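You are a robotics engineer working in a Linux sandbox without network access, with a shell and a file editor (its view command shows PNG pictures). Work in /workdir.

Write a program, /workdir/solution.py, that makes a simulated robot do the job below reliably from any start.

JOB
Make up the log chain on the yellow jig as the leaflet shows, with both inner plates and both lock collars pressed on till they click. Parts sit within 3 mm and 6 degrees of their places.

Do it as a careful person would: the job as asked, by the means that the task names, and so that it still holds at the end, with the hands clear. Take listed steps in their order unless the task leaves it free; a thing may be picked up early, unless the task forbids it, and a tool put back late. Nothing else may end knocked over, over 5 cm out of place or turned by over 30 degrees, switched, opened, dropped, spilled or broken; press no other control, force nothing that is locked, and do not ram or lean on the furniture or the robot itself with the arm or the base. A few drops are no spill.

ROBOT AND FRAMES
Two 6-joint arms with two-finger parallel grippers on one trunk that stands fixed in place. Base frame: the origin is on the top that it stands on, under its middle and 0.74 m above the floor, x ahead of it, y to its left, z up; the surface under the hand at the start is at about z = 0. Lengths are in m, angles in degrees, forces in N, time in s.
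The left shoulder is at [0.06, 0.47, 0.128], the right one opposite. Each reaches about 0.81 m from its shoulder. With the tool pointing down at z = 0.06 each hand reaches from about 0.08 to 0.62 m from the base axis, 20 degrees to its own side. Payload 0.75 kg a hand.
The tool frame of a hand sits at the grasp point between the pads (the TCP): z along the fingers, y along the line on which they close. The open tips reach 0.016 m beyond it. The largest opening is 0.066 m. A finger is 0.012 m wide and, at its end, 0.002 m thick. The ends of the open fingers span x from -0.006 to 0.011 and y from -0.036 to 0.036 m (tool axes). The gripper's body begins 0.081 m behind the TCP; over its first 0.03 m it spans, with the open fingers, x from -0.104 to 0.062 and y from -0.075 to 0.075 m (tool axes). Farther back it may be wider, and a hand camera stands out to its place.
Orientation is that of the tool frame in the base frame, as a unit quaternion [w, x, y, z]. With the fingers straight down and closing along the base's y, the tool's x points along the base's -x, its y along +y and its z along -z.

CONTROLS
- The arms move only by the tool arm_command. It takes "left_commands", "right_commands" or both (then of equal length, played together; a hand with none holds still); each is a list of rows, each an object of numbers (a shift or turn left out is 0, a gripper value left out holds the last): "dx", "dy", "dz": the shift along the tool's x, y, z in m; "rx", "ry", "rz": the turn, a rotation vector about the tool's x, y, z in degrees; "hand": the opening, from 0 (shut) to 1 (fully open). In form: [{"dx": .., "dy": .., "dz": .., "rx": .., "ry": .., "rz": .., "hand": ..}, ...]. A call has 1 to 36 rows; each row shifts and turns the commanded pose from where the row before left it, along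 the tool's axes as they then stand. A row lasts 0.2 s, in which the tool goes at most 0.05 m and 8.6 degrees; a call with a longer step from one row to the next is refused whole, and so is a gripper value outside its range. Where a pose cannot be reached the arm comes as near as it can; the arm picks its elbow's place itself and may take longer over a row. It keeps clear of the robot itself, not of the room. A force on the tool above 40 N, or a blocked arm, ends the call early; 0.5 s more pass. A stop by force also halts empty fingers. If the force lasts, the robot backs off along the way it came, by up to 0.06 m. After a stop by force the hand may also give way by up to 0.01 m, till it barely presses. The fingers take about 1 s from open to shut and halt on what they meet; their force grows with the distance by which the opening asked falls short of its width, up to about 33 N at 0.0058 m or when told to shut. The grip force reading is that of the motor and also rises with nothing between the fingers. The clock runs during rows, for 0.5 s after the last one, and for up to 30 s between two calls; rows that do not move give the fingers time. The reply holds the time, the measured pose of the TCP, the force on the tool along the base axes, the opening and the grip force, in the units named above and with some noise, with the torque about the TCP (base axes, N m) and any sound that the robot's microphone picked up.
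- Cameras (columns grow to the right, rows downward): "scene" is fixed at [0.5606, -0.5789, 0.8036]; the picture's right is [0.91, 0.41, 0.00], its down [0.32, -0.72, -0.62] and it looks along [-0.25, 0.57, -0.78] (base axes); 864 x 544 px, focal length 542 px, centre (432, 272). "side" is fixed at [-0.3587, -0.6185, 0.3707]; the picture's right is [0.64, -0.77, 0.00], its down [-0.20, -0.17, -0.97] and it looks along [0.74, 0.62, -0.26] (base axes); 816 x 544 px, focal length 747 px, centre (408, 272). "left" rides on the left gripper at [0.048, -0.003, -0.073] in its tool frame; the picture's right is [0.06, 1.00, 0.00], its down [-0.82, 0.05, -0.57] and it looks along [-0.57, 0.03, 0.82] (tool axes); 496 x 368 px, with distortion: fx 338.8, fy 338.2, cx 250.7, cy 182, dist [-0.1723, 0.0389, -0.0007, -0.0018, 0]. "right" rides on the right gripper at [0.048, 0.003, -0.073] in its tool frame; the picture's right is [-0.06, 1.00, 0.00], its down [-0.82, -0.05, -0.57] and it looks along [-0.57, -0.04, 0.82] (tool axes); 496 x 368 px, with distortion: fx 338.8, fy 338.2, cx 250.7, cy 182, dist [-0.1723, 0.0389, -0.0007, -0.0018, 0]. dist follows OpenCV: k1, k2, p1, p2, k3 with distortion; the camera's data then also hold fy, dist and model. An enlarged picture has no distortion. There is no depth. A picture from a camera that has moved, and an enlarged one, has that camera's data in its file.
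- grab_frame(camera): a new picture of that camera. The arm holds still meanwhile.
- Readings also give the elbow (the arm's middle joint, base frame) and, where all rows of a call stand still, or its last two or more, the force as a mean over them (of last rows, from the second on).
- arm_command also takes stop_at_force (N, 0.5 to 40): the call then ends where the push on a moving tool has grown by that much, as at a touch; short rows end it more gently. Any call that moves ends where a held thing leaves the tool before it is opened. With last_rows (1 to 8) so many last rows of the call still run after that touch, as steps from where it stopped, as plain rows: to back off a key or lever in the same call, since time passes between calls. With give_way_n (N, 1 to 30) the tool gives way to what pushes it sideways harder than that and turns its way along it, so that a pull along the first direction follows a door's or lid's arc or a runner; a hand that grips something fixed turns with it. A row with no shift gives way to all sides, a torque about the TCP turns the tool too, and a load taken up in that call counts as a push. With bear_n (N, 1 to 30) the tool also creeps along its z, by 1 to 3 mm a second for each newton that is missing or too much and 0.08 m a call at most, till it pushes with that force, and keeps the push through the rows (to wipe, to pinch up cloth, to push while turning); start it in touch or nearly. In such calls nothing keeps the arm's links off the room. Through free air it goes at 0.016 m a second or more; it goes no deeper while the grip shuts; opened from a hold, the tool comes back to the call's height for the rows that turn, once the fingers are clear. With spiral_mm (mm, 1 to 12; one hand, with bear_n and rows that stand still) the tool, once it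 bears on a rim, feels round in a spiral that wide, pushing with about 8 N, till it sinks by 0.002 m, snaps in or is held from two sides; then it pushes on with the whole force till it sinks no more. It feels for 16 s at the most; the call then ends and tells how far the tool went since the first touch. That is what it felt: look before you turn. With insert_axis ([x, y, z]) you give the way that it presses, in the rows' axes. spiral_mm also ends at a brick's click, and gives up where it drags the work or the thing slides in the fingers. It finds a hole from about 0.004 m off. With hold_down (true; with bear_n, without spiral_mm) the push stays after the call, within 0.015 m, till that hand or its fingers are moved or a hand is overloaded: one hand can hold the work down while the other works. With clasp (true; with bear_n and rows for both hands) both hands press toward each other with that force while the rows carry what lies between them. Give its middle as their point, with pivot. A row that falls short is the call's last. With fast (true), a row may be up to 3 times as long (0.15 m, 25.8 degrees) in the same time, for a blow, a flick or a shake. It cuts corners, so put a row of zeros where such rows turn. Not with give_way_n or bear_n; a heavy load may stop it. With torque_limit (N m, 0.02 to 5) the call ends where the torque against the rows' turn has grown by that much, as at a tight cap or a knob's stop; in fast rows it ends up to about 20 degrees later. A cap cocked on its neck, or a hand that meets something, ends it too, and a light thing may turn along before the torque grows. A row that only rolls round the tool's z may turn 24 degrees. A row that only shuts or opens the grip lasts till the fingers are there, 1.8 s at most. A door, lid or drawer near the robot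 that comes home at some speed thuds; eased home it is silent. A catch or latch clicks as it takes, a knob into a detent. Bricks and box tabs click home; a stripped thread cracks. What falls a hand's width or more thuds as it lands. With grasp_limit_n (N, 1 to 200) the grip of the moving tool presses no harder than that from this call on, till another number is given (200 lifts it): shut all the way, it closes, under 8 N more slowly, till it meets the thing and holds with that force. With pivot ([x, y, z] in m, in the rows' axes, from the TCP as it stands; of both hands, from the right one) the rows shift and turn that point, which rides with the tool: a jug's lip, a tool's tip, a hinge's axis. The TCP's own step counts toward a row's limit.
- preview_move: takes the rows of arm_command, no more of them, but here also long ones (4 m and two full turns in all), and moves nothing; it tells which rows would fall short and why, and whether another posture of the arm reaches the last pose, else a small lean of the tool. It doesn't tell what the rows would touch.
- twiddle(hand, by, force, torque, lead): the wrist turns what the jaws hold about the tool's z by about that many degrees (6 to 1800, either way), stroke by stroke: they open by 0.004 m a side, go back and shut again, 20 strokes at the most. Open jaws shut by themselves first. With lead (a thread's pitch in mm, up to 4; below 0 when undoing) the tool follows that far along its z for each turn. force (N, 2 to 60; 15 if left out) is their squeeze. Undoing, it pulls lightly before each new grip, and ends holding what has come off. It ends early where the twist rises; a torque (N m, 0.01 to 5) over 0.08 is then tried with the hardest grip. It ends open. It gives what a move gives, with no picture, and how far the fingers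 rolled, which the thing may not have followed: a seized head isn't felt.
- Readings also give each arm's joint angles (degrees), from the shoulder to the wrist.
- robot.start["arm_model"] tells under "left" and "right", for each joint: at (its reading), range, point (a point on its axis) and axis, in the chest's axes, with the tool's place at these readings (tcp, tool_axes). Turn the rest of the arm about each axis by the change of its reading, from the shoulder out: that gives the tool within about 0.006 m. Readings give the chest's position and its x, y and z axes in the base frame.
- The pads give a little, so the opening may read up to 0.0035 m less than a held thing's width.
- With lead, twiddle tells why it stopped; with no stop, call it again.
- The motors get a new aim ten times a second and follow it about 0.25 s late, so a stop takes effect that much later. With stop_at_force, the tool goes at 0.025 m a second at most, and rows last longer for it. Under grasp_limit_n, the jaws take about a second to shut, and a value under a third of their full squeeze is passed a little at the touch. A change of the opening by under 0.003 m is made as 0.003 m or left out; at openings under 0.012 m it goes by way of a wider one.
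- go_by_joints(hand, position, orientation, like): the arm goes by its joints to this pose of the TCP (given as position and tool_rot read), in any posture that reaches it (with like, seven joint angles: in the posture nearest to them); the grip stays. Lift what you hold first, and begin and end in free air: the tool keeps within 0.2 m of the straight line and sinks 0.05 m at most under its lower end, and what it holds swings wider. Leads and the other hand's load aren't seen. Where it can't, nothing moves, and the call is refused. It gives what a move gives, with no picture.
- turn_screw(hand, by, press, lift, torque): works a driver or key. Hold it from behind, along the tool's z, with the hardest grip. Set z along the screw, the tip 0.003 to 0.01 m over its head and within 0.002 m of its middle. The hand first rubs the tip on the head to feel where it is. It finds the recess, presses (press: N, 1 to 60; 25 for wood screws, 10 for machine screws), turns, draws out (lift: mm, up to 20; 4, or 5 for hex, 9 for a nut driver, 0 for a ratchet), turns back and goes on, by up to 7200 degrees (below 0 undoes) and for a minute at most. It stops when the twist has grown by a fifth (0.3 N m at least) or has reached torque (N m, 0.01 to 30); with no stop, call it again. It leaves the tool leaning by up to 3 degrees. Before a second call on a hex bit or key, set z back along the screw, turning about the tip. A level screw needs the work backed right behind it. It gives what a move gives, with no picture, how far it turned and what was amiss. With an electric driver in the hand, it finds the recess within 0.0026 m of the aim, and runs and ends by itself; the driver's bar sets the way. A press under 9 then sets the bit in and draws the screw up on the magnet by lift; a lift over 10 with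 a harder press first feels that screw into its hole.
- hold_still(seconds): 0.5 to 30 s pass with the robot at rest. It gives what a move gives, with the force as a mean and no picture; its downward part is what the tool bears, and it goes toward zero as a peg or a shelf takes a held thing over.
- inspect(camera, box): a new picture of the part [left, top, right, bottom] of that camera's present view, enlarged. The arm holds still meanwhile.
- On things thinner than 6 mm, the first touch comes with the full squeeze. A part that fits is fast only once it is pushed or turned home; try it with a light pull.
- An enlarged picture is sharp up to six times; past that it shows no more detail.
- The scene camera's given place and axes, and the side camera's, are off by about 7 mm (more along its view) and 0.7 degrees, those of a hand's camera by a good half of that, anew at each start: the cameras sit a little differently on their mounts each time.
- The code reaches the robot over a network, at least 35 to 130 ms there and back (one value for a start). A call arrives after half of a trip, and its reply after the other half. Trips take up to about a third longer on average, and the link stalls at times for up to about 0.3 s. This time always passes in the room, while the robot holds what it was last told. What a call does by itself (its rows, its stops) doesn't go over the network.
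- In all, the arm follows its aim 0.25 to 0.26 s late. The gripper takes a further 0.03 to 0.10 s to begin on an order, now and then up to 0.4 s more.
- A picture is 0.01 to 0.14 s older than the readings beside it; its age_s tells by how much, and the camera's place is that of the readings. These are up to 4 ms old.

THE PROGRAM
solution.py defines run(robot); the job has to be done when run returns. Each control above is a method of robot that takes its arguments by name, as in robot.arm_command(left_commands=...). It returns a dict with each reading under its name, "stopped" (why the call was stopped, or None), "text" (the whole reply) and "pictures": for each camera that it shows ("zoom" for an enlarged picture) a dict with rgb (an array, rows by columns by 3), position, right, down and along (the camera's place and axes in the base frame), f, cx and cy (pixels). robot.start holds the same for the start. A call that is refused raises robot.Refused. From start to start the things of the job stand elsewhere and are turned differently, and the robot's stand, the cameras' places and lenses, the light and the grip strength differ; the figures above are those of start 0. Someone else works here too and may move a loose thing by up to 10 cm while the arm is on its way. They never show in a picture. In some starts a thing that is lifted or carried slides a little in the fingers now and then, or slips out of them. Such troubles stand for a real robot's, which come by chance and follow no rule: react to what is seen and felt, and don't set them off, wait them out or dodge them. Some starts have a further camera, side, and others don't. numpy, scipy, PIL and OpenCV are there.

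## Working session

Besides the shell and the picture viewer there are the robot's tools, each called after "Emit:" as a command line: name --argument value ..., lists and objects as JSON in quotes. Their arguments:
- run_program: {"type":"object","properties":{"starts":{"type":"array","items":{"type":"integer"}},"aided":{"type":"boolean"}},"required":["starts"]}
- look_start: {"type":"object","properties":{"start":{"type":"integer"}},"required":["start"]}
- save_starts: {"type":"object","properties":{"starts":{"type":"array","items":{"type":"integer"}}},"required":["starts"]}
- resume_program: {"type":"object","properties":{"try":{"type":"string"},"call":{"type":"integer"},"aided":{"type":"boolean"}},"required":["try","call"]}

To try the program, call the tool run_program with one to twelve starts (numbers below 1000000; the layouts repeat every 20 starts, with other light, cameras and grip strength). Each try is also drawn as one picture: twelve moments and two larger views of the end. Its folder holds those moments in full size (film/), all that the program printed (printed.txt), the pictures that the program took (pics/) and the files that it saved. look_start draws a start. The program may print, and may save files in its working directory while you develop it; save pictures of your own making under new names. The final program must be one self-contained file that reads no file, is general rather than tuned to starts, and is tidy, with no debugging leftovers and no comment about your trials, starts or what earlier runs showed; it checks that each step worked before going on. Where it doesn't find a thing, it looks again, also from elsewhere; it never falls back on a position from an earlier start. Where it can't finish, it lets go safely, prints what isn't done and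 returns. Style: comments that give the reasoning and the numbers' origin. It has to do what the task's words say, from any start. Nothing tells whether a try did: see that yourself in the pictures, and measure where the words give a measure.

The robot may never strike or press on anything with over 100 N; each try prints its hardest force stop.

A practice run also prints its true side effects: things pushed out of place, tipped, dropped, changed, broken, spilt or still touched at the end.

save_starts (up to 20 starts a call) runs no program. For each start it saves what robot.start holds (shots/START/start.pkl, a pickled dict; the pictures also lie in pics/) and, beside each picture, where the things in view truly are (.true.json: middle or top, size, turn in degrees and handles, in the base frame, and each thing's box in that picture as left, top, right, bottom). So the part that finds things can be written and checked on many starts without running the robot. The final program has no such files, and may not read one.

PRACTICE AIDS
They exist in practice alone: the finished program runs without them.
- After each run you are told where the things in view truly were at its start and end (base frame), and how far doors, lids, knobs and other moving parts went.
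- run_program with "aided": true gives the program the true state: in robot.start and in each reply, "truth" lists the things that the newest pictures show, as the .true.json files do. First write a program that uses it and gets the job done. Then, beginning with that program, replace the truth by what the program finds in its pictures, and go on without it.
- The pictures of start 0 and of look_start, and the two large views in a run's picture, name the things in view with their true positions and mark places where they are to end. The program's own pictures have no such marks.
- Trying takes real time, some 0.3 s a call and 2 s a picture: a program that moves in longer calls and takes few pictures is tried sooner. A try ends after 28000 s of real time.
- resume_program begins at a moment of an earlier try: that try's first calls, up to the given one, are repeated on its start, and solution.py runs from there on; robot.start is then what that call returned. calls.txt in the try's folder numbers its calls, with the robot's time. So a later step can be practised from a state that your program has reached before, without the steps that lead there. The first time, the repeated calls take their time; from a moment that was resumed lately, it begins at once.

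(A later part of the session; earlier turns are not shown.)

```bash
cd /workdir; cat src/i_job.py; cat dev/harness.py
```

```text
PATIENCE = 12                            # setbacks in a row before the job is given up
OVER_PINS = JIG_TOP + PIN_TOP + 8


class Job:
    """Takes the parts one by one and fits them, looking before and after each move."""

    def __init__(self, bench):
        self.bench = bench
        self.last_seen = {}                  # by kind, where a part was that has gone missing

    def fill(self, slots):
        patience, shaken = PATIENCE, False
        while slots:
            count = len(slots)
            try:
                if shaken:
                    shaken = False
                    self.recover()
                self.advance(slots)
            except Setback as trouble:
                print(f"{slots[0].kind.name}: {trouble}")
                patience, shaken = patience - (5 if isinstance(trouble, Lost) else 1), True
                if patience <= 0:
                    raise
            if len(slots) < count:
                patience = PATIENCE

    def advance(self, slots):
        """Press a part home, bring one into its slot, or lay one where it can be taken better."""
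        for slot in slots:
            if slot.unpressed:
                self.press(slot)
                return slots.remove(slot)
        arm = next((arm for arm in self.bench.arms if arm.held), None) or self.fetch(slots)
        if arm.held.kind is not slots[0].kind:
            return self.lay_down(arm, best_spot(self.bench, arm, [], self.bench.parts(slots[0].kind)))
        placing = best_placing(arm, arm.in_hand, arm.hold, slots, self.bench.room())
        if placing and placing.cost < RELAY + 1 + arm.held.relays:
            self.put(arm, placing.slot, placing.spin)
            if not placing.slot.unpressed:
                slots.remove(placing.slot)
        else:
            self.lay_down(arm, best_spot(self.bench, arm, slots))

    def recover(self):
        """Note what has been dropped, and bring the hand up over the chain's pins."""
        for arm in self.bench.arms:
            if arm.has_dropped():
                self.last_seen[arm.held.kind], arm.held = arm.tool()[:3, 3], None
                arm.set_gap(arm.hold.width + RELEASE)
            if not arm.parked and lowest(arm.bodies()) < OVER_PINS:
                arm.rise(OVER_PINS - lowest(arm.bodies()))

    # ---- taking

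    def fetch(self, slots):
        """Take up a part for one of the slots or, if they are hemmed in, one that is in the way."""
        bench, kind = self.bench, slots[0].kind
        while bench.missing(kind):
            bench.search(kind, self.last_seen.get(kind, bench.jig.pose[:3, 3]))
        parts = [part for part in bench.parts(kind) if self.on_the_jig(part)] or bench.parts(kind)
        grip = best_grip(bench, bench.arms, parts, slots)
        if not grip:
            grip, slots = self.grip_on_blocker(parts, slots), []
        arm, part = grip.arm, grip.part
        self.last_seen[part.kind] = part.middle
        bench.look_closely(part, arm, arm.joints(grip.tool))
        for _ in range(3):
            grip = best_grip(bench, [arm], [part], slots)
            if not grip:
                raise Setback("no grip is free after all")
            height = self.clear_height(grip.tool, grip.gap, bench.room())
            bench.go(arm, arm.reachable(lifted(grip.tool, height + RUN_UP / 2)), grip.gap)
            arm.settle(lifted(grip.tool, height), [PINCH], 1.1, tries=3)
            if (tool := self.last_look(grip)) is not None:
                self.pick(grip._replace(tool=tool), height)
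                return arm
        raise Setback("it looks different each time")

    def on_the_jig(self, part):
        return part.middle[2] > JIG_TOP and self.bench.jig.distance([part.middle * (1, 1, 0)], 5) < 5

    def grip_on_blocker(self, parts, slots):
        """The best grip on a part without which one of these could be taken."""
        bench, grips = self.bench, []
        for other, part in itertools.product(bench.loose, parts):
            if other is not part and apart(other.middle, part.middle) < 150 and best_grip(bench, bench.arms, [part], slots, but=[other]):
                grips.append(best_grip(bench, bench.arms, [other], []))
        if any(grips):
            return min(filter(None, grips), key=lambda grip: grip.cost)
        # Perhaps it, or something beside it, doesn't lie as it seemed to from afar.
        bench.look_closely(parts[0])
        raise Setback("no grip is free")

    def clear_height(self, tool, gap, room):
        """From how high over a pose the hand has room for its run-up."""
        clearances = [room.clearance(hand_at(lifted(tool, height), gap), 11) for height in range(6, 90, 6)]
        return 12 + 6 * max((i for i, clearance in enumerate(clearances) if clearance < clearances[-1] - 1), default=0)

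    def last_look(self, grip):
        """See the part between the open fingers, as it may have been moved meanwhile. Returns the grip's
        corrected pose, or None if this nearer view shows it lying otherwise and a new grip is needed."""
        bench, part = self.bench, grip.part
        view = grip.arm.look(np.vstack([part.placed(part.shape.corners), box_round(part.middle, 24)]))
        planned, scene = part.pose, bench.standing() + bench.loose
        fit([view], scene, {part: sureness([2, 2, 0.5], [0.5, 0.5, 2])}, [part], (16, 8, 4))
        shifted, support = part.pose, view.support(part, scene)[0]
        if support < 0.6:
            part.come_to_rest(view, scene)
            if view.support(part, scene)[0] > max(support + 0.15, 0.5):
                return None
        part.pose = shifted
        if support < 0.3:
            bench.loose.remove(part)
            raise Setback("it isn't between the fingers")
        return pose(part.placed(grip.hold.top) - carry(planned, grip.hold.top)) @ grip.tool

    def pick(self, grip, height):
        bench, (_, arm, part, hold, tool, gap) = self.bench, grip
        if arm.miss(lifted(tool, height), [PINCH]) > 1.5:
            arm.settle(lifted(tool, height), [PINCH], 1.1, tries=3)
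        part.failed_grips.append(tool)
        # On a thin part the tips are sent 1 mm deeper, to be sure that they touch what it lies on. Where
        # the part slopes, the lower finger lands early; the arm's spring takes it down as it closes.
        early = max(0, -fingertip_height(tool, gap + 2 * TIP_THICKNESS))
        short = arm.lower(lifted(tool, height), lifted(tool, early / 2 - (hold.height < 6))) - early / 2
        if short > 3 and fingertip_height(inverse(part.pose) @ arm.tool(), hold.width) > hold.top[2] - 2.5:
            raise Setback(f"the fingers landed on something, {short:.0f} mm too high")
        arm.set_gap(0)
        if not -4.5 < arm.gap - hold.width < 1.5:
            width = arm.gap
            arm.set_gap(gap)
            raise Setback(f"the fingers closed to {width:.0f} mm")
        in_hand = inverse(arm.tool()) @ part.pose
        arm.held, arm.hold, arm.in_hand = part, hold, pose(-Y * carry(in_hand, hold.top)[1]) @ in_hand
        bench.loose.remove(part)
        arm.rise(max(height + 6, OVER_PINS - lowest([part]) if self.on_the_jig(part) else 0))
        # Parts in the fingers rate 0.5 or more.
        if self.check_hand(arm, arm.look(carry(arm.tool() @ arm.in_hand, part.shape.corners)), fresh=True) < 0.3:
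            arm.lower(arm.tool(), lifted(tool, 1))
            self.let_go(arm, height)
            raise Setback("it isn't to be made out in the fingers")
        part.failed_grips.clear()

    def check_hand(self, arm, view, fresh=False):
        """Fit the held part, which may have slid or swung in the fingers. Over the chain other
        edges lie near its own, so after the first fit a new pose has to be clearly the better."""
        if arm.has_dropped():
            raise Setback("it slipped out of the fingers")
        tool, found = arm.tool(), arm.bodies()[-1]
        best = -1 if fresh else view.support(found, [])[0] + 0.04
        slides = [pose(shift) for shift in ((0, 0, 0), (2.5, 0, 0), (-2.5, 0, 0), (0, 0, 3), (5, 0, 0), (-5, 0, 0))]
        swings = [pose(PINCH, axis * angle * DEG) @ pose(-PINCH) for angle in (8, -8, 18, -18, 30, -30) for axis in (Y, X)]
        for change in slides + swings:
            held = Body(arm.held.shape, tool @ change @ arm.in_hand)
            fit([view], [held], {held: sureness(2, 3)}, reaches=(24, 12, 6, 4))
            support = view.support(held, [])[0]
            if support > best + 0.05:
                best, found = support, held
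            if best > 0.55:
                break
        arm.in_hand = inverse(tool) @ found.pose
        view.blinds.append(found)
        return best

    # ---- putting

    def check_chain(self, view):
        """Fit the camera to the jig and the parts on it. Returns the pose that takes
        the bench's coordinates to where the arm's readings have things here."""
        bench, read = self.bench, view.pose
        fit([view], [bench.jig, *bench.chain], {view: sureness(1.5, 0.25), **{part: level_sureness(0.5, 0.5) for part in bench.chain}},
            reaches=(16, 8, 4))
        return read @ inverse(view.pose)

    def sight(self, arm, slot, spin):
        """The tool's pose that seats the held part, from one picture of both."""
        seat = slot.seat()
        view = arm.look(np.vstack([carry(arm.tool() @ arm.in_hand, slot.kind.shape.corners),
                                   box_round(seat[:3, 3], slot.kind.radius + 22)]))
        self.check_hand(arm, view)
        return self.check_chain(view) @ slot.seat() @ spin @ inverse(arm.in_hand)

    def put(self, arm, slot, spin):
        part, arm.clicked = arm.held, False
        try:
            self.insert(arm, slot, spin)
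            self.let_go(arm, slot.entry + 8)
        except Setback:
            # What slips out of the fingers over its place may well have fallen into it.
            if not arm.has_dropped() or apart(arm.bodies()[-1].pose[:3, 3], slot.seat()[:3, 3]) > 15:
                raise
            self.recover()
        waits = slot.pressed and not arm.clicked
        self.verify(arm, part, slot, lifted(slot.seat(), CATCH * waits))
        slot.unpressed = part if waits else None

    def insert(self, arm, slot, spin):
        bench, part = self.bench, arm.held
        goal, seat = slot.seat() @ spin @ inverse(arm.in_hand), slot.seat()[2, 3]
        wait, shaft = slot.rims[0] + 3 - seat, slot.entry + 2 - slot.rims[0]
        holes = part.kind.holes
        bench.go(arm, arm.reachable(lifted(goal, wait + shaft + RUN_UP / 2)))
        arm.settle(lifted(goal, wait + shaft), carry(arm.in_hand, holes), 1, tries=1)
        goal = self.sight(arm, slot, spin)
        for attempt in range(6):
            aimed = goal
            arm.settle(lifted(aimed, wait), carry(arm.in_hand, holes), slot.play / 3, shaft=shaft)
            goal = self.sight(arm, slot, spin)
            if arm.miss(lifted(goal, wait), carry(arm.in_hand, holes)) < slot.play * (0.45 + 0.1 * attempt):
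                break
        else:
            raise Setback("it can't be held over its place")
        aimed = lifted(aimed, goal[2, 3] - aimed[2, 3])
        drop = max(0, slot.floor - fingertip_height(aimed, arm.hold.width))
        # It is tried 5 mm past each rim before it goes on, so a snag is met with a few newtons only.
        height = wait
        for rim in slot.rims:
            if rim - 5 - seat > drop + 2:
                start, height = height, rim - 5 - seat
                if self.work_down(arm, lifted(aimed, start), lifted(aimed, height), 1) and part.kind.period:
                    # A long part gives way by swinging in the fingers, so only a picture tells if it is on.
                    self.check_hand(arm, arm.look(arm.bodies()[-1].placed(part.shape.corners)))
                    if arm.bodies()[-1].placed(holes)[:, 2].max() > rim - 3:
                        raise Setback("one end has caught on a rim")
        # On a rim it would stand 4 mm high, at a push fit's catch 1 mm.
        self.work_down(arm, lifted(aimed, height), lifted(aimed, drop), 2.5)

    def work_down(self, arm, start, goal, slack):
        """Lower the part, and wiggle it if it stops more than `slack` short. Returns whether it did."""
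        snagged = arm.lower(start, goal) > slack
        for radius in (3, 4.5):
            if arm.short_of(goal) > slack:
                arm.wiggle(goal, radius)
        if arm.short_of(goal) > slack:
            raise Setback(f"it stops {arm.short_of(goal):.0f} mm short")
        return snagged

    def press(self, slot):
        """Push a part home with the fingertips on its top: held by its sides, it would slide
        in the fingers at about the force that the click takes (20 N)."""
        bench, part = self.bench, slot.unpressed
        if len(slot.failed_presses) >= 3:
            bench.chain.remove(part)
            bench.loose.append(part)
            slot.unpressed, slot.failed_presses = None, []
            raise Setback("it has to be put on anew")
        arm, planned = best_press(bench, slot)
        slot.failed_presses.append(planned)
        height, in_slot = max(6, OVER_PINS - fingertip_height(planned, PRESSING_GAP)), inverse(slot.seat()) @ planned
        bench.go(arm, arm.reachable(lifted(planned, height + RUN_UP / 2)), PRESSING_GAP)
        arm.settle(lifted(planned, height), [PINCH], 1, tries=1)
        goal = self.check_chain(arm.look(box_round(part.middle, part.kind.radius + 22))) @ slot.seat() @ in_slot
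        arm.settle(lifted(goal, 6), [PINCH], 0.8, shaft=height - 6)
        arm.clicked = False
        arm.lower(lifted(goal, 6), goal)
        arm.press(goal)
        if not arm.clicked:
            # One hole may be resting on its bush's rim.
            arm.wiggle(goal, 3, 6)
            arm.press(goal)
        arm.rise(height + 6)
        if not arm.clicked:
            raise Setback("it doesn't click")
        part.pose = levelled(part.pose, slot.seat()[2, 3])

    def let_go(self, arm, height):
        arm.set_gap(arm.hold.width + RELEASE)
        arm.held = None
        arm.rise(max(15, height - fingertip_height(arm.tool(), arm.gap)))

    def verify(self, arm, part, slot, place):
        """See that the part lies in its place. If it doesn't, it is a loose part again."""
        bench, scene = self.bench, self.bench.standing()
        self.last_seen[part.kind] = place[:3, 3]
        part.pose = place
        bench.loose.append(part)
        view = bench.close_view(arm, part.middle, part.kind.radius + 35, arm.q)
        view.blinds.append(part)
        self.check_chain(view)
        view.blinds.pop()
        best, found = 0.3, place
        caught = [(height, sureness([1, 1, 2], [3, 3, 2])) for height in (0, 5, 10, 18, 26)]
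        for height, prior in [(0, level_sureness(1, 2)), *caught]:
            part.pose = lifted(place, height)
            fit([view], scene, {part: prior}, [part], (12, 6, 4))
            if (rating := part.rating(view, scene)) > best + 0.05:
                best, found = rating, part.pose
        part.pose = found
        if best < 0.6:
            part.come_to_rest(view, scene)
            if (rating := part.rating(view, scene)) > best + 0.12:
                best, found = rating, part.pose
        part.pose = found
        self.verdict = best, six(inverse(place) @ found)
        if best < 0.42:
            bench.loose.remove(part)
            raise Setback("it isn't in its place")
        # One picture tells the height to about 2 mm; what has caught on a rim lies 4 mm high or more.
        level = levelled(found, place[2, 3], view.eye)
        aside = np.linalg.norm(carry(level, part.kind.holes) - carry(place, part.kind.holes), axis=1).max()
        if found[2, 3] - place[2, 3] > 3 or aside > slot.aside or lean_of(found) > slot.aslant:
            raise Setback("it hasn't gone home")
        part.pose = level
        bench.loose.remove(part)
        bench.chain.append(part)

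    def lay_down(self, arm, tool):
        bench, part = self.bench, arm.held
        height = max(20, self.clear_height(tool, arm.gap + RELEASE, bench.room()))
        bench.go(arm, arm.reachable(lifted(tool, height + RUN_UP / 2)))
        arm.settle(lifted(tool, height), [PINCH], 1.5, tries=2)
        arm.lower(lifted(tool, height), lifted(tool, -0.5))
        part.pose = levelled(arm.tool() @ arm.in_hand, 0)
        part.relays += 1
        self.let_go(arm, height)
        bench.loose.append(part)

    def withdraw(self):
        """Lay down whatever is still held and draw both hands back."""
        for arm in self.bench.arms:
            for _ in range(3):
                try:
                    self.recover()
                    if arm.held:
                        self.lay_down(arm, best_spot(self.bench, arm, []))
                    self.bench.park(arm)
                    break
                except Setback as trouble:
                    print(f"{arm.side} hand: {trouble}")


def run(robot):
    bench = Bench(robot)
    job, undone = Job(bench), list(PARTS)
    try:
        bench.survey()
        for slots in leaflet_steps(bench):
            job.fill(slots)
            undone.pop(0)
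    except (Setback, robot.Refused) as trouble:
        print(f"Giving up: {trouble}. Not done: {', '.join(kind.name for kind in undone)}.")
    job.withdraw()
    if not undone:
        print("The chain is made up; both inner plates and both collars have clicked.")


import pickle,time,traceback
np.set_printoptions(precision=2,suppress=True,linewidth=200)
class Log:
    def __init__(s,robot):
        s.f=open('trace.txt','w'); s.r=robot; s.log=[]; s.start=robot.start; s.last=robot.start; s.add('start',{},robot.start); s.Refused=robot.Refused; s.notes=[]; s.truth=robot.start.get('truth')
    def add(s,name,k,r):
        q=dict(r); q['pictures']={c:dict(p,rgb=cv2.imencode('.png',p['rgb'])[1]) for c,p in r.get('pictures',{}).items() if name in('start','inspect','grab_frame')}
        s.log.append((name,k,q))
        if r.get('truth'): s.truth=r['truth']
    def note(s,*a): s.notes.append((len(s.log)-1,)+a)
    def say(s,*a): print(len(s.log)-1,'%.0fs'%s.last['clock'],*['%.2f'%x if isinstance(x,float) else x for x in a],file=s.f,flush=True)
    def __getattr__(s,name):
        def f(**k):
            r=getattr(s.r,name)(**k)
            s.add(name,k,r)
            if 'left_position' in r: s.last=r
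            return r
        return f
    def save(s): pickle.dump(s.log,open('log.pkl','wb'));pickle.dump(s.notes,open('notes.pkl','wb'))
def after(cls,name,hook):
    f=getattr(cls,name)
    def g(*a,**k):
        r=f(*a,**k);hook(r,*a,**k);return r
    setattr(cls,name,g)
after(Arm,'look',lambda v,a,*_:L.note('look',a.side,v.pose,a.tool(),a.gap))
after(Bench,'scene_view',lambda v,*_:v and L.note('scene',v.pose))
after(Bench,'calibrate',lambda r,b,a:(L.note('errors',a.side,a.errors,b.jig.pose,a.table,b.scene.table),L.say('calibrated',a.side,len(a.sightings),np.linalg.norm(a.misses(a.errors),axis=1).max())))
def before(cls,name,hook):
    f=getattr(cls,name)
    def g(*a,**k): hook(*a,**k);return f(*a,**k)
    setattr(cls,name,g)
def traced(name,hook):
    f=globals()[name]
    def g(*a,**k):
        t=time.process_time();r=f(*a,**k);hook(r,time.process_time()-t,*a,**k);return r
    globals()[name]=g
import inspect as _i,os,sys
def caller(): return _i.stack(0)[3].function
SHARED={id(o):n for n,o in enumerate([JIG,*PARTS,*FIXTURES,*[k.shape for k in PARTS+FIXTURES],*[h for k in PARTS for h in k.holds]])}
SHAREDL=[JIG,*PARTS,*FIXTURES,*[k.shape for k in PARTS+FIXTURES],*[h for k in PARTS for h in k.holds]]
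class Pk(pickle.Pickler):
    def persistent_id(s,o):
        if isinstance(o,Log): return 'L'
        if id(o) in SHARED: return SHARED[id(o)]
        if isinstance(o,type) and o.__name__ in globals() and globals()[o.__name__] is o: return 'c'+o.__name__
class Up(pickle.Unpickler):
    def persistent_load(s,i): return L if i=='L' else globals()[i[1:]] if isinstance(i,str) else SHAREDL[i]
def snapshot(bench):
    for a in bench.arms: a.reply={k:v for k,v in a.reply.items() if k!='pictures'}
    bench.scene.gx=bench.scene.gy=None;bench.scene.rgb=None;bench.scene.claimed=None
    Pk(open('state_%d.pkl'%(len(L.log)-1),'wb')).dump(bench)
before(Job,'advance',lambda j,s:(snapshot(j.bench),L.say('=== advance',s[0].kind.name,len(s))))
traced('best_grip',lambda r,t,b,arms,parts,*a,**k:caller()=='best_spot' or L.say('grip',*((r.cost,r.arm.side,r.part.middle.round(),'lean',round(lean_of(r.tool)/DEG),'partlean',round(lean_of(r.part.pose)/DEG),'gap',r.gap,'tips',fingertip_height(r.tool,r.hold.width),'q',(r.arm.joints(r.tool)/DEG).round()) if r else (None,)),'cpu',t))
traced('best_placing',lambda r,t,*a,**k:caller()=='best_grip' or L.say('placing',r and (round(r.cost,2),r.slot.seat()[:3,3].round())))
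traced('best_spot',lambda r,t,*a,**k:L.say('spot',r[:3,3].round(),round(lean_of(r)/DEG),'cpu',t))
after(Arm,'settle',lambda r,a,*x,**k:L.say(' settle',r))
after(Arm,'lower',lambda r,a,s,g,*x,**k:L.say(' lower short',r,'miss',a.miss(g,[PINCH]),'F',a.force))
after(Arm,'wiggle',lambda r,a,g,*x,**k:L.say(' wiggle',x[0],'at',a.tool()[:3,3]-g[:3,3],'F',a.force))
after(Arm,'set_gap',lambda r,a,g:L.say(' gap',g,'->',a.gap,a.squeeze))
after(Job,'check_hand',lambda r,j,a,v,**k:(L.say(' in hand',r,a.in_hand[:3,3],a.in_hand[:3,2]/DEG,'gap',a.gap),L.note('held',a.held.kind.name,a.in_hand)))
after(Job,'check_chain',lambda r,j,v:(L.say(' chain',v.support(j.bench.jig,j.bench.chain)[0],np.array([v.support(p,j.bench.chain)[0] for p in j.bench.chain[-3:]]),'drift',carry(r,j.bench.jig.pose[:3,3]+Z*50)-j.bench.jig.pose[:3,3]-Z*50,turn_of(r)/DEG),L.note('chain',v.pose,[(p.kind.name,p.pose) for p in j.bench.chain])))
def _sight(r,j,a,slot,spin):
    P=carry(a.in_hand,[(x,0,0) for x in (ENDS if slot.kind.period else (0,))]);L.say(' sight off',(carry(a.tool(),P)-carry(r,P)).ravel())
after(Job,'sight',_sight)
Job.verdict=property(None,lambda j,v:L.say(' verify',v[0],v[1][:3],v[1][3:]/DEG))
after(Bench,'search',lambda r,b,k,n:L.say('found',[(p.middle.round(),round(lean_of(p.pose)/DEG),round(p.score,2)) for p in b.parts(k)]))
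def print(*a,**k):
    import builtins
    builtins.print(*a,**k)
    if 'file' not in k and 'L' in globals(): L.say('!!!',*a)
after(Bench,'examine',lambda r,b,v,area,close=None,**k:(L.note('loose',[(p.kind.name,p.pose,p.score,p.evidence) for p in b.loose]),close and L.say(' close',[(p.kind.name[:6],round(p.score-1,2),*p.middle.round(1).tolist(),round(lean_of(p.pose)/DEG)) for p in b.loose if np.all((p.middle[:2]>area[0])&(p.middle[:2]<area[1]))])))
def _add(r,s,name,k,rep):
    t=rep.get('text','')
    if any(w in t for w in('click','thud','crack','sound','hear')) or rep.get('stopped'): s.say('  ##',rep.get('stopped'),[l for l in t.split('\n') if any(w in l for w in('click','thud','crack','sound','hear'))])
after(Log,'add',_add)
traced('best_press',lambda r,t,*a:L.say('press with',r[0].side,'lean',round(lean_of(r[1])/DEG)))
after(Arm,'press',lambda r,a,g:L.say(' pressed',a.clicked,'at',a.tool()[:3,3]-g[:3,3],'F',a.force))
after(Job,'last_look',lambda r,j,g:L.say(' last look',None if r is None else r[:3,3]-g.tool[:3,3]))
_run=run
RESUME=None
def resumed(L):
    B=Up(open(RESUME,'rb')).load();J=Job(B)
    for a in B.arms: a.clicked=False
    try:
        for slots in leaflet_steps(B): J.fill([s for s in slots if not any(p.kind is s.kind and apart(p.pose[:3,3],s.seat()[:3,3])<10 for p in B.chain)])
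    except Setback as e: print('gave up',e)
    J.withdraw()
def run(robot):
    global L
    L=Log(robot);t=time.time();c=time.process_time()
    try: (resumed if RESUME else _run)(L)
    except Exception as e: L.say(traceback.format_exc());print('CRASH',repr(e))
    L.save();print('real %.0f cpu %.0f'%(time.time()-t,time.process_time()-c))
```

```bash
cd /workdir; cat src/b_vision.py
```

```text
class Shape:
    """A rigid thing in its own frame: convex solids with upright round holes
    (to tell what hides what) and the edges that a picture shows of it."""

    def __init__(self):
        self.solids, self.tubes = [], []
        self.points, self.tangents = np.empty((0, 3)), np.empty((0, 3))
        self.corners = np.empty((0, 3))

    def solid(self, corners, holes=()):
        planes = np.unique(ConvexHull(corners).equations.round(4), axis=0)
        middle = corners.mean(axis=0)
        self.solids.append((planes, holes, corners, middle, np.linalg.norm(corners - middle, axis=1).max()))
        self.corners = np.vstack([self.corners, corners])
        self.reach = np.linalg.norm(self.corners, axis=1).max()
        return self

    def edge(self, line):
        """Sample a polyline about every mm; short ones more densely."""
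        line = np.asarray(line, float)
        steps = np.diff(line, axis=0)
        run = np.r_[0, np.cumsum(np.linalg.norm(steps, axis=1))]
        count = max(round(run[-1]), min(48, round(3 * run[-1])))
        at = (np.arange(count) + 0.5) / count * run[-1]
        i = np.searchsorted(run, at) - 1
        self.points = np.vstack([self.points, line[i] + unit(steps[i]) * (at - run[i])[:, None]])
        self.tangents = np.vstack([self.tangents, unit(steps[i])])
        return self

    def loop(self, outline, z):
        return self.edge(raised(np.vstack([outline, outline[:1]]), z))

    def slab(self, outline, bottom, top, holes=()):
        self.solid(np.vstack([raised(outline, bottom), raised(outline, top)]), holes)
        for z in (bottom, top):
            self.loop(outline, z)
            for x, y, radius in holes:
                self.loop(circle(x, y, radius), z)
        return self

    def turned(self, x, radius, bottom, top, bevel, foot_bevel=0, bore=0, bore_bevel=0):
        """A pin or ring round the upright line through (x, 0)."""
        rims = [(radius, bottom + foot_bevel), (radius, top - bevel), (radius - bevel, top)]
        self.solid(np.vstack([raised(circle(x, 0, r, 20), z) for r, z in rims]), [(x, 0, bore)] if bore else ())
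        if bore:
            rims += [(bore + bore_bevel, top), (bore, top - bore_bevel), (bore, bottom + bore_bevel)]
        for r, z in rims:
            self.loop(circle(x, 0, r), z)
        self.tubes.append((x, radius, bottom + foot_bevel, top - bevel))
        return self

    def cloud(self):
        """Points over the shape, for judging clearance: corners, edges and the flanks of round pieces."""
        flanks = [raised(circle(x, 0, radius, 8), z) for x, radius, bottom, top in self.tubes
                  for z in np.arange(bottom, top, 6)]
        points = np.vstack([self.corners, self.points, *flanks])
        return points[np.unique((points // 3).astype(int), axis=0, return_index=True)[1]]

    def edges_from(self, eye):
        """Edge points and tangents, with the flanks of round pieces as seen from the eye."""
        points, tangents = [self.points], [self.tangents]
        for x, radius, bottom, top in self.tubes:
            away = eye[:2] - (x, 0)
            spread = math.acos(min(1, radius / max(np.linalg.norm(away), 1e-6)))
            heights = np.linspace(bottom, top, 26)[1:-1] if top - bottom > 5 else np.empty(0)
            for angle in (heading(away) - spread, heading(away) + spread):
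                points.append(np.outer(heights, Z) + (x + radius * math.cos(angle), radius * math.sin(angle), 0))
                tangents.append(np.tile(Z, (len(heights), 1)))
        return np.vstack(points), np.vstack(tangents)

    def hides(self, points, eye, margin=-0.08):
        """Which of the lines from the points to the eye pass through the shape.
        The solids are taken a hair smaller, so that none hides its own edges."""
        hidden = np.zeros(len(points), bool)
        rays = eye - points
        for planes, holes, _, middle, radius in self.solids:
            share = np.clip(np.sum((middle - points) * rays, axis=1) / np.sum(rays * rays, axis=1), 0, 1)
            near = np.flatnonzero(~hidden & (np.linalg.norm(points + share[:, None] * rays - middle, axis=1)
                                             < radius + max(margin, 0)))
            if not len(near):
                continue
            height = points[near] @ planes[:, :3].T + planes[:, 3] - margin
            slope = rays[near] @ planes[:, :3].T
            slope[np.abs(slope) < 1e-9] = 1e-9
            crossing = -height / slope
            enter = np.maximum(np.where(slope < 0, crossing, 0).max(axis=1), 0)
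            leave = np.minimum(np.where(slope > 0, crossing, 1).min(axis=1), 1)
            hit = enter < leave
            for x, y, bore in holes:
                ends = [np.linalg.norm(points[near, :2] + t[:, None] * rays[near, :2] - (x, y), axis=1)
                        for t in (enter, leave)]
                hit &= np.maximum(*ends) > bore - margin
            hidden[near[hit]] = True
        return hidden


def circle(x, y, radius, sides=48):
    angles = np.arange(sides) * 2 * math.pi / sides
    return np.c_[x + radius * np.cos(angles), y + radius * np.sin(angles)]


def rectangle(x0, x1, y0, y1):
    return np.array([[x0, y0], [x1, y0], [x1, y1], [x0, y1]], float)


def stadium(half_pitch, radius, sides=10):
    angles = np.linspace(-math.pi / 2, math.pi / 2, sides + 1)
    end = np.c_[half_pitch + radius * np.cos(angles), radius * np.sin(angles)]
    return np.vstack([end, -end])


def raised(outline, z):
    return np.c_[outline, np.full(len(outline), float(z))]


def sureness(shift, degrees):
    """The information matrix of a pose with these standard deviations."""
    return np.diag(1 / np.r_[np.ones(3) * shift, np.ones(3) * degrees * DEG] ** 2)


def level_sureness(shift, degrees):
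    """The same for a thing that can only slide and turn on what it lies on."""
    return sureness([shift, shift, 0.01], [0.01, 0.01, degrees])


class Body:
    """A shape at a pose."""

    def __init__(self, shape, at):
        self.shape, self.pose = shape, at

    def hides(self, points, eye, **how):
        back = inverse(self.pose)
        return self.shape.hides(carry(back, points), carry(back, eye), **how)

    def may_hide(self, other, eye):
        """Whether the balls round the two bodies overlap as seen from the eye."""
        rays = [body.pose[:3, 3] - eye for body in (self, other)]
        spread = sum(math.asin(min(1, body.shape.reach / np.linalg.norm(ray))) for body, ray in zip((self, other), rays))
        return spread > 90 * DEG or unit(rays[0]) @ unit(rays[1]) > math.cos(spread)

    def placed(self, points):
        return carry(self.pose, points)

    def distance(self, points, enough):
        """How far the nearest of the points is from the body (a little too low near its corners)."""
        local = carry(inverse(self.pose), points)
        return min((planes[:, :3] @ local.T + planes[:, 3:]).max(axis=0).min(initial=enough)
                   for planes, *_ in self.shape.solids)


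class Room:
    """The bodies that a hand has to keep clear of."""

    def __init__(self, bodies):
        self.cloud = np.vstack([np.empty((0, 3)), *(body.placed(body.shape.cloud) for body in bodies)])
        self.planes, boxes = [], []
        for body in bodies:
            for planes, _, corners, *_ in body.shape.solids:
                self.planes.append(planes @ inverse(body.pose))
                boxes.append([body.placed(corners).min(axis=0), body.placed(corners).max(axis=0)])
        self.boxes = np.reshape(boxes, (-1, 2, 3))

    def clearance(self, bodies, enough=20, floor=0.0):
        """What doesn't rise above the floor is left out: the fingertips may come down on that."""
        least = enough
        for body in bodies:
            points = body.placed(body.shape.cloud)
            low, high = points.min(axis=0) - max(least, 1), points.max(axis=0) + max(least, 1)
            low[2] = max(low[2], floor + 1.2)
            near = np.all((self.boxes[:, 0] < high) & (self.boxes[:, 1] > low), axis=1)
            for planes in itertools.compress(self.planes, near):
                least = min(least, (planes[:, :3] @ points.T + planes[:, 3:]).max(axis=0).min())
            if near.any():
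                least = body.distance(self.cloud[np.all((self.cloud < high) & (self.cloud > low), axis=1)], least)
        return least


def lowest(bodies):
    return min(body.placed(body.shape.corners)[:, 2].min() for body in bodies)


class View:
    """An undistorted picture and the pose of its camera (x right, y down, z along)."""

    def __init__(self, picture, at, table=None):
        self.rgb, self.pose = picture["rgb"], at
        self.table = table                   # the table's colour in this camera
        # Pixel centres lie at half numbers in the camera's data, at whole ones in the array.
        self.f, self.centre = picture["f"], np.array([picture["cx"], picture["cy"]]) - 0.5
        self.size = np.array(self.rgb.shape[1::-1])
        smooth = cv2.GaussianBlur(self.rgb.astype(np.float32), (0, 0), 0.7)
        self.gx = cv2.Sobel(smooth, cv2.CV_32F, 1, 0, scale=1 / 8)
        self.gy = cv2.Sobel(smooth, cv2.CV_32F, 0, 1, scale=1 / 8)
        # Most of a picture is flat, so the median gradient measures its grain.
        self.grain = max(float(np.median(np.linalg.norm(self.gx[::3, ::3], axis=2))), 0.5)
        self.blinds = []                     # bodies that only hide: the fingers
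        self.claimed = np.zeros(self.rgb.shape[:2], np.float32)      # edges that are accounted for
        self.blurred = {}

    @property
    def eye(self):
        return self.pose[:3, 3]

    def project(self, points):
        local = carry(inverse(self.pose), points)
        return local[..., :2] / np.maximum(local[..., 2:], 1) * self.f + self.centre

    def rays(self, pixels):
        flat = (np.asarray(pixels, float) - self.centre) / self.f
        return np.concatenate([flat, np.ones_like(flat[..., :1])], axis=-1) @ self.pose[:3, :3].T

    def on_level(self, pixels, z):
        rays = self.rays(pixels)
        return self.eye + rays * ((z - self.pose[2, 3]) / rays[..., 2:])

    def from_above(self, corner, size, z, step=1.0):
        """The picture laid on a level: an array indexed [x, y] from that corner on,
        and which of it the camera sees past the fingers."""
        first = carry(inverse(self.pose), [*corner, z])
        local = (first + step * np.arange(size[0])[:, None, None] * self.pose[0, :3]).astype(np.float32) \
            + (step * np.arange(size[1])[:, None] * self.pose[1, :3]).astype(np.float32)
        pixels = local[..., :2] / np.maximum(local[..., 2:], 1) * np.float32(self.f) + self.centre.astype(np.float32)
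        free = np.ones(self.rgb.shape[:2], np.uint8)
        for blind in self.blinds:
            for _, _, corners, *_ in blind.shape.solids:
                outline = cv2.convexHull(self.project(blind.placed(corners)).astype(np.int32))
                cv2.polylines(cv2.fillConvexPoly(free, outline, 0), [outline], True, 0, 5)
        if step not in self.blurred:
            fineness = step * self.f / np.linalg.norm(self.eye - self.on_level(self.centre, 0))
            self.blurred[step] = cv2.GaussianBlur(self.rgb, (0, 0), max(0.6, 0.5 * fineness)).astype(np.float32)
        return (cv2.remap(self.blurred[step], pixels, None, cv2.INTER_LINEAR, borderMode=cv2.BORDER_REPLICATE),
                cv2.remap(free, pixels, None, cv2.INTER_NEAREST) > 0)

    def footprint(self, area, margin=0):
        """The rectangle of an area that a hand's camera sees, without the far and slanting part."""
        corners = self.on_level(np.array([[0, 0], [1, 0], [1, 0.7], [0, 0.7]]) * self.size, 0)[:, :2]
        return np.clip([corners.min(axis=0) - margin, corners.max(axis=0) + margin], *area)

    def table_colour(self, area):
        image, seen = self.from_above(area[0], ((area[1] - area[0]) / 5).astype(int), 0, 5)
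        return np.median(image[seen], axis=0)

    def holds(self, pixels, border=3):
        return np.all((pixels > border) & (pixels < self.size - 1 - border), axis=-1)

    def visible_edges(self, body, scene, spacing=5):
        """Points of the body's edges that the camera can see, about so many pixels
        apart: in the body's frame, in the picture, their normals there, and what
        share they are of those that it would see with nothing in the way."""
        eye = self.eye
        own_eye = carry(inverse(body.pose), eye)
        points, tangents = body.shape.edges_from(own_eye)
        every = max(1, round(spacing * np.linalg.norm(own_eye) / self.f))
        points, tangents = points[::every], tangents[::every]
        facing = ~body.shape.hides(points, own_eye)
        world = body.placed(points)
        pixels = self.project(world)
        seen = np.flatnonzero(facing & self.holds(pixels))
        for other in scene:
            if other is not body and other.may_hide(body, eye):
                seen = seen[~other.hides(world[seen], eye)]
        for blind in self.blinds:
            seen = seen[~blind.hides(world[seen], eye, margin=0.6)]
        along = unit(self.project(carry(body.pose, points[seen] + 0.1 * tangents[seen])) - pixels[seen])
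        return points[seen], pixels[seen], along[:, ::-1] * (1, -1), len(seen) / max(facing.sum(), 1)

    def contrast(self, pixels, normals, reach):
        """How steeply the colour changes across an edge, in units of the grain,
        at each half pixel along its normal."""
        offsets = np.arange(-2 * reach, 2 * reach + 1) / 2
        along = normals[:, ::-1] * (-1, 1)
        line = pixels[:, None] + offsets[:, None] * normals[:, None]
        gx = gy = 0
        for shift in (-2, 0, 2):
            where = (line + shift * along[:, None]).astype(np.float32)
            gx = gx + cv2.remap(self.gx, where, None, cv2.INTER_CUBIC) / 3
            gy = gy + cv2.remap(self.gy, where, None, cv2.INTER_CUBIC) / 3
        across, lengthwise = (np.linalg.norm(gx * d[:, None, :1] + gy * d[:, None, 1:], axis=2)
                              for d in (normals, along))
        return offsets, across / self.grain, lengthwise / self.grain

    def edge_candidates(self, pixels, normals, reach):
        """For each point the four likeliest edges along its normal: offset and weight."""
        offsets, across, lengthwise = self.contrast(pixels, normals, reach)
        before, peak, after = across[:, :-2], across[:, 1:-1], across[:, 2:]
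        found = (peak > before) & (peak >= after)
        where = offsets[1:-1] + 0.25 * (after - before) / np.maximum(2 * peak - before - after, 1e-6) * found
        # An edge counts half at 2.5 grains, and less if it runs across the model's.
        strength = np.maximum(peak - 1.5 * lengthwise[:, 1:-1], 0) * found
        weight = strength ** 3 / (strength ** 3 + 2.5 ** 3)
        best = np.argsort(-weight * np.exp(-(where / reach) ** 2), axis=1)[:, :4]
        return np.take_along_axis(where, best, 1), np.take_along_axis(weight, best, 1)

    def support(self, body, scene):
        """The share of the body's visible edges that the picture shows, and the share that is visible."""
        _, pixels, normals, visible = self.visible_edges(body, scene)
        if len(pixels) < 8:
            return 0.0, 0.0
        where, weight = self.edge_candidates(pixels, normals, 3)
        hits = np.max(weight * np.exp(-0.5 * (where / 0.9) ** 2), axis=1)
        claimed = self.claimed[tuple(np.round(pixels).astype(int).T[::-1])]
        hits *= claimed == 0
        # The four directions count about alike, so long straight sides can't outvote the rest.
        directions = np.round(np.arctan2(*normals.T) / (45 * DEG)).astype(int) % 4
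        counts = np.bincount(directions, np.where(claimed, claimed, 1), 4) + len(hits) / 100
        return float(np.average(np.bincount(directions, hits, 4) / counts, weights=counts ** 0.3)), visible

    def claim(self, body, scene, weight=1.0):
        """Put the body's edges down to it. They speak for nothing else, and against it with this weight."""
        for x, y in np.round(self.visible_edges(body, scene, 1)[1]).astype(int).tolist():
            cv2.circle(self.claimed, (x, y), 2, weight, -1)

    def tinted(self, rgb, tint):
        """Which of these colours have the tint: ranges of red over green and of green
        over blue, as logarithms and taken against the table, which undoes the colour cast."""
        chroma = -np.diff(np.log(rgb + 8.0) - np.log(self.table + 8.0))
        return np.all((chroma > np.array(tint)[:, 0]) & (chroma < np.array(tint)[:, 1]), axis=-1) | (rgb[..., 1] > 245)

    def colours(self, points):
        return cv2.remap(self.rgb, self.project(points).astype(np.float32)[None], None, cv2.INTER_LINEAR)[0]


def fit(views, scene, free, used=None, reaches=(8, 3)):
    """Move what is free until the edges of the bodies in `used` (default: the
    scene) lie on the pictures'. `free` maps a body, or a view for its camera,
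    to the information matrix of its present pose. Returns the information
    that the pictures alone gave, six rows for each of `free` in turn."""
    start = {thing: thing.pose.copy() for thing in free}
    columns = {thing: slice(6 * i, 6 * i + 6) for i, thing in enumerate(free)}
    prior = block_diag(*free.values())
    gained = np.zeros_like(prior)
    for reach in reaches:
        found = []
        for view, body in itertools.product(views, scene if used is None else used):
            points, pixels, normals, _ = view.visible_edges(body, scene)
            if not len(points):
                continue
            to_camera = inverse(view.pose) @ body.pose
            local = carry(to_camera, points)
            pull = np.c_[normals, -np.sum(normals * local[:, :2], axis=1) / local[:, 2]] * view.f / local[:, 2:]
            slope = np.zeros((len(points), len(prior)))
            if view in free:
                slope[:, columns[view]] = -np.c_[pull, np.cross(local, pull)]
            if body in free:
                own = pull @ to_camera[:3, :3]
                slope[:, columns[body]] = np.c_[own, np.cross(points, own)]
            found.append((slope, *view.edge_candidates(pixels, normals, reach)))
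        if not found:
            break
        slope, where, weight = map(np.vstack, zip(*found))
        drift = np.concatenate([six(inverse(start[thing]) @ thing.pose) for thing in free])
        step = np.zeros(len(prior))
        # Each point is shared out among its candidates, ever more narrowly.
        for width in np.geomspace(reach / 2, max(0.6, reach / 8), 12):
            share = weight * np.exp(-0.5 * ((where - (slope @ step)[:, None]) / width) ** 2)
            share /= share.sum(axis=1, keepdims=True) + 0.25
            # Neighbouring points err together, so each counts as good to twice the width.
            share /= (2 * width) ** 2
            gained = slope.T @ (slope * share.sum(axis=1)[:, None])
            step = np.linalg.solve(gained + prior, slope.T @ np.sum(share * where, axis=1) - prior @ drift)
        for thing in free:
            thing.pose = thing.pose @ pose(step[columns[thing]][:3], step[columns[thing]][3:])
    return gained


class Sweep:
    """A search for shapes over a rectangle of the table, on a grid of the given step."""

    def __init__(self, view, area, step, margin):
        self.view, self.step, self.margin = view, step, math.ceil(margin / step)
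        self.corner = area[0]
        self.size = np.ceil((area[1] - area[0]) / step).astype(int) + 1
        self.middle = np.r_[area.mean(axis=0), 0]
        self.fields = {}

    def field(self, z):
        """The picture's edges laid on a level, as complex numbers of at most unit size
        at twice their normal's angle: those along a model's edge add up, others cancel."""
        if z not in self.fields:
            image, seen = self.view.from_above(self.corner - self.margin * self.step,
                                               self.size + 2 * self.margin, z, self.step)
            slopes = cv2.Sobel(image, cv2.CV_32F, 0, 1) + 1j * cv2.Sobel(image, cv2.CV_32F, 1, 0)
            field = np.einsum("ijk,ijk->ij", slopes, slopes)
            # An edge counts half where it is three times as steep as the wood's usual grain.
            usual = np.median(np.abs(field[seen][::3])) if seen.any() else 0
            self.fields[z] = (field / (np.abs(field) + 9 * usual + 10) * seen).astype(np.complex64)
        return self.fields[z]

    def match(self, kind, stance):
        """At each place of the grid, the share of the kind's edges that the picture shows."""
        shape = kind.shape
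        eye = self.view.eye - self.middle
        points, tangents = shape.edges_from(carry(inverse(stance), eye))
        every = max(1, len(points) // 100)
        points, tangents = points[::every], tangents[::every]
        seen = ~shape.hides(points, carry(inverse(stance), eye))
        points, tangents = carry(stance, points[seen]), tangents[seen] @ stance[:3, :3].T
        # Points slide along their line of sight on to a few levels.
        rays = (eye - points) / (eye - points)[:, 2:]
        levels = np.round(points[:, 2] / (4 * self.step)) * 4 * self.step
        cells = np.round((points + rays * (levels - points[:, 2])[:, None])[:, :2] / self.step).astype(int)
        along = unit((tangents - rays * tangents[:, 2:])[:, :2])
        weights = -(along @ (1, -1j)).astype(np.complex64) ** 2
        total = np.zeros(self.size, np.complex64)
        # With their mean taken off, the wood's parallel lines score nothing; nor would a rail's.
        weights -= weights.mean() * bool(kind.holds)
        for z, (i, j), weight in zip(levels, np.clip(cells + self.margin, 0, 2 * self.margin), weights):
            total += self.field(z)[i:i + self.size[0], j:j + self.size[1]] * weight
        return total.real / len(points)

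    def candidates(self, kind, stances, count, jig):
        """The poses of the best matches that lie apart. Only over the jig can a thing lie higher than on it."""
        scores, which = np.zeros(self.size, np.float32), np.zeros(self.size, int)
        cells = self.corner + self.step * np.stack(np.indices(self.size), axis=-1)
        over_jig = np.all(np.abs((cells - jig.pose[:2, 3]) @ jig.pose[:2, :2]) < jig.shape.corners[:, :2].max(axis=0) + 10, axis=-1)
        for i, stance in enumerate(stances):
            match = self.match(kind, stance) * (over_jig | (lowest([Body(kind.shape, stance)]) < 14))
            which[match > scores] = i
            scores = np.maximum(scores, match)
        if kind.tint:
            image, _ = self.view.from_above(self.corner, self.size, 8, self.step)
            near = cv2.blur(self.view.tinted(image, kind.tint).astype(np.float32), (int(2 * kind.radius / self.step),) * 2)
            scores *= np.minimum(near / 0.12, 1)
        for _ in range(count):
            i, j = np.unravel_index(scores.argmax(), scores.shape)
            if scores[i, j] < 0.2:
                return
            yield pose([*cells[i, j], 0]) @ stances[which[i, j]]
            scores[max(i - 5, 0):i + 6, max(j - 5, 0):j + 6] = 0
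```

```bash
cd /workdir; cat dev/boot.py dev/data.py; cat tmp/w1.py tmp/v1.py tmp/t_aim.py tmp/t_drops.py
```

```text
import glob as _g
for _f in sorted(_g.glob('/workdir/src/*.py')): exec(open(_f).read())
exec(open('/workdir/dev/tools.py').read())
def runs13(): return sorted(glob.glob('/workdir/runs/01[23]_start*'),key=lambda r:int(r.split('start')[1]))
def open_run(run):
    log=load(run);notes=pickle.load(open(run+'/notes.pkl','rb'))
    class R: start=log[0][2]
    arms={}
    for n in notes:
        if n[1]=='errors':
            a=Arm(R,n[2]);a.adopt(n[3]);arms[n[2]]=a;jig=n[4]
    return log,notes,arms,jig
def hand_view(log,a,i,q):
    v=View(log[i][2]['pictures']['zoom'],a.tool(q)@a.mount);v.q=q;v.blinds=[Body(finger_shape(66),a.tool(q))];return v
def true_jig(truth):
    t=[t for t in truth if t['name']=='sanding arbor'][0]
    return pose([t['centre'][0]*1000+50,t['centre'][1]*1000+400,0],-Z*90*DEG)
def true_body(t):
    c=np.array(t['centre'])*1000;S=SHAPES[t['name']];mid=(S.corners.min(0)+S.corners.max(0))/2
    b=Body(S,pose(c,Z*t['yaw']*DEG)@pose(-mid));b.name=t['name'];b.tilt=t['tilt']
    if t['tilt']==0: b.pose[2,3]=t['foot_top_z'][0]*1000
    return b
def all_truth(log,notes):
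    seen={}
    for t in log[0][2]['truth']+sum([n[2] for n in notes if n[1]=='scene'],[]): seen[t['name'],round(t['centre'][0]*1000),round(t['centre'][1]*1000)]=t
    return list(seen.values())
def true_jig(truth):
    t=[t for t in truth if t['name']=='sanding arbor'][0]
    return pose([t['centre'][0]*1000+50,t['centre'][1]*1000+405,0],-Z*90*DEG)
def scene_views(log,notes):
    return [View(p,camera_pose(p)) for p in [log[n[0]][2]['pictures']['zoom'] for n in notes if n[1]=='scene']]
NAME={'pin link':PIN_LINK,'bush link':BUSH_LINK,'chain roller':ROLLER,'inner plate':INNER_PLATE,'brass shim':SHIM,'spur plate':SPUR_PLATE,'lock collar':COLLAR}
SHAPES={k:v.shape for k,v in NAME.items()}
def middle(kind,T): return carry(T,(kind.shape.corners.min(0)+kind.shape.corners.max(0))/2)
def open2(run):
    log=load(run);notes=pickle.load(open(run+'/notes.pkl','rb'));tab={n[2]:n[5] for n in notes if n[1]=='errors'};V={}
    st=[n[6] for n in notes if n[1]=='errors']
    for n in notes:
        if n[1]=='look':
            v=View(log[n[0]][2]['pictures']['zoom'],n[3],tab.get(n[2]));v.blinds=[Body(finger_shape(round(n[5],1)),n[4])];v.side=n[2];V[n[0]]=v
        if n[1]=='scene':
            v=View(log[n[0]][2]['pictures']['zoom'],n[2],st[0] if st else None);v.side='scene';V[n[0]]=v
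    jig=[Body(JIG,n[4]) for n in notes if n[1]=='errors']
    return log,notes,V,jig[0] if jig else None
def survey_views(notes,V):
    out=[]
    for n in notes:
        if n[1]=='errors': out+=[V[i] for i in V if n[0]<i<=n[0]+15 and V[i].side==n[2]][:7]
    return out
def state(run,call):
    """bench snapshot at or before a call"""
    class L0: pass
    SH=[JIG,*PARTS,*FIXTURES,*[k.shape for k in PARTS+FIXTURES],*[h for k in PARTS for h in k.holds]]
    class Up(pickle.Unpickler):
        def persistent_load(s,i): return None if i=='L' else globals()[i[1:]] if isinstance(i,str) else SH[i]
    n=max(k for k in (int(f.split('_')[-1][:-4]) for f in glob.glob(run+'/state_*.pkl')) if k<=call)
    return Up(open(f'{run}/state_{n}.pkl','rb')).load()
exec(open('/workdir/dev/boot.py').read());exec(open('dev/data.py').read())
ims=[]
for a in sys.argv[1:]:
    r,cs=a.split(':');log,notes,V,jig=open2('runs/'+r)
    for c in map(int,cs.split(',')):
        c=max(k for k in V if k<=c)
        im=V[c].rgb.copy();im=cv2.resize(im,None,fx=500/im.shape[1],fy=500/im.shape[1],interpolation=cv2.INTER_AREA);cv2.putText(im,f'{r} {c}',(3,14),0,.5,(255,0,0),1,16);ims.append(im)
sheet(ims,'tmp/a.png',3)
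exec(open('/workdir/dev/boot.py').read());exec(open('dev/data.py').read())
run=sys.argv[1];log,notes,V,jig=open2(run);K={k.name:k for k in PARTS};ims=[]
for i in map(int,sys.argv[2:]):
    v=V[i];sc=[jig];held=None
    for n in notes:
        if n[0]==i and n[1]=='held': held=Body(K[n[2]].shape,v.blinds[0].pose@n[3])
    im=overlay(v,[held],1,5,str(i)) if held else v.rgb
    v.rgb=im
    if held: v.blinds.append(held)
    for n in notes:
        if n[0]==i and n[1]=='chain':
            for b in v.blinds: b.pose=n[2]@inverse(v.pose)@b.pose
            v.pose=n[2];sc+=[Body(K[k].shape,p) for k,p in n[3]]
    ims.append(overlay(v,sc,1,5,str(i)))
sheet(ims,'tmp/a.png',3,0.62 if max(i.shape[1] for i in ims)>700 else 1)
exec(open('/workdir/dev/boot.py').read());exec(open('dev/data.py').read())
np.set_printoptions(precision=2,suppress=True,linewidth=220)
def rowp(row): return pose([row.get(x,0)*1000 for x in('dx','dy','dz')],np.array([row.get(x,0) for x in('rx','ry','rz')])*DEG)
run='runs/'+sys.argv[1];lo,hi=int(sys.argv[2]),int(sys.argv[3])
log=load(run);B=state(run,lo)
A={a.side:a for a in B.arms};T={}
for i,(n,k,r) in enumerate(log[:hi+1]):
    if n=='go_by_joints': T[k['hand']]=pose(np.array(k['position'])*1000,quaternion_matrix(k['orientation']))
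    if n=='arm_command':
        s='left' if 'left_commands' in k else 'right';a=A[s];rows=k[s+'_commands']
        for row in rows: T[s]=T[s]@rowp(row)
        if i>=lo:
            a.take(r);q=a.linkage.solve(T[s])
            print(i,s,len(rows),'q',(a.q/DEG).round(1),'q-aim',(a.q-q)/DEG,'tool',a.tool()[:3,3].round(1),'aimtool',a.tool(q)[:3,3].round(1),'F',a.force,r[s+'_wrist_torque'],[l for l in r['text'].split('\n') if not l.startswith(('left_','right_','clock','chest','left joints','right joints','hardest','stops so'))])
exec(open('/workdir/dev/boot.py').read());exec(open('dev/data.py').read())
import re
np.set_printoptions(precision=0,suppress=True,linewidth=220)
for run in sorted(sum((glob.glob(f'runs/{p}_start*') for p in sys.argv[1:]),[])):
    lines=open(run+'/trace.txt').read().split('\n');kind='';hand=[];t0=0;log=None
    for j,l in enumerate(lines):
        m=re.search(r'advance (.*) \d',l)
        if m: kind=m.group(1)
        if re.search(r' gap 0 ->',l): t0=int(l.split()[1][:-1]);hand=[]
        m=re.search(r'in hand \S+ \[(.*?)\]',l)
        if m: hand.append(round(float(m.group(1).split()[2])))
        if '##' in l and 'left the tool' in l:
            log=log or load(run);i=int(l.split()[0]);side='left' if 'left hand' in l else 'right'
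            nxt=next((x for x in lines[j:] if ' found ' in x or ' verify ' in x and float(x.split()[3])>0.5),'')
            print(run[5:],i,kind,'held',round(log[i][2]['clock']-t0),'s',hand,'at',np.array(log[i][2][side+'_position'])*1000,log[i][2].get('heard'),'|',re.sub(r'np.float64|array','',nxt)[:150])
```

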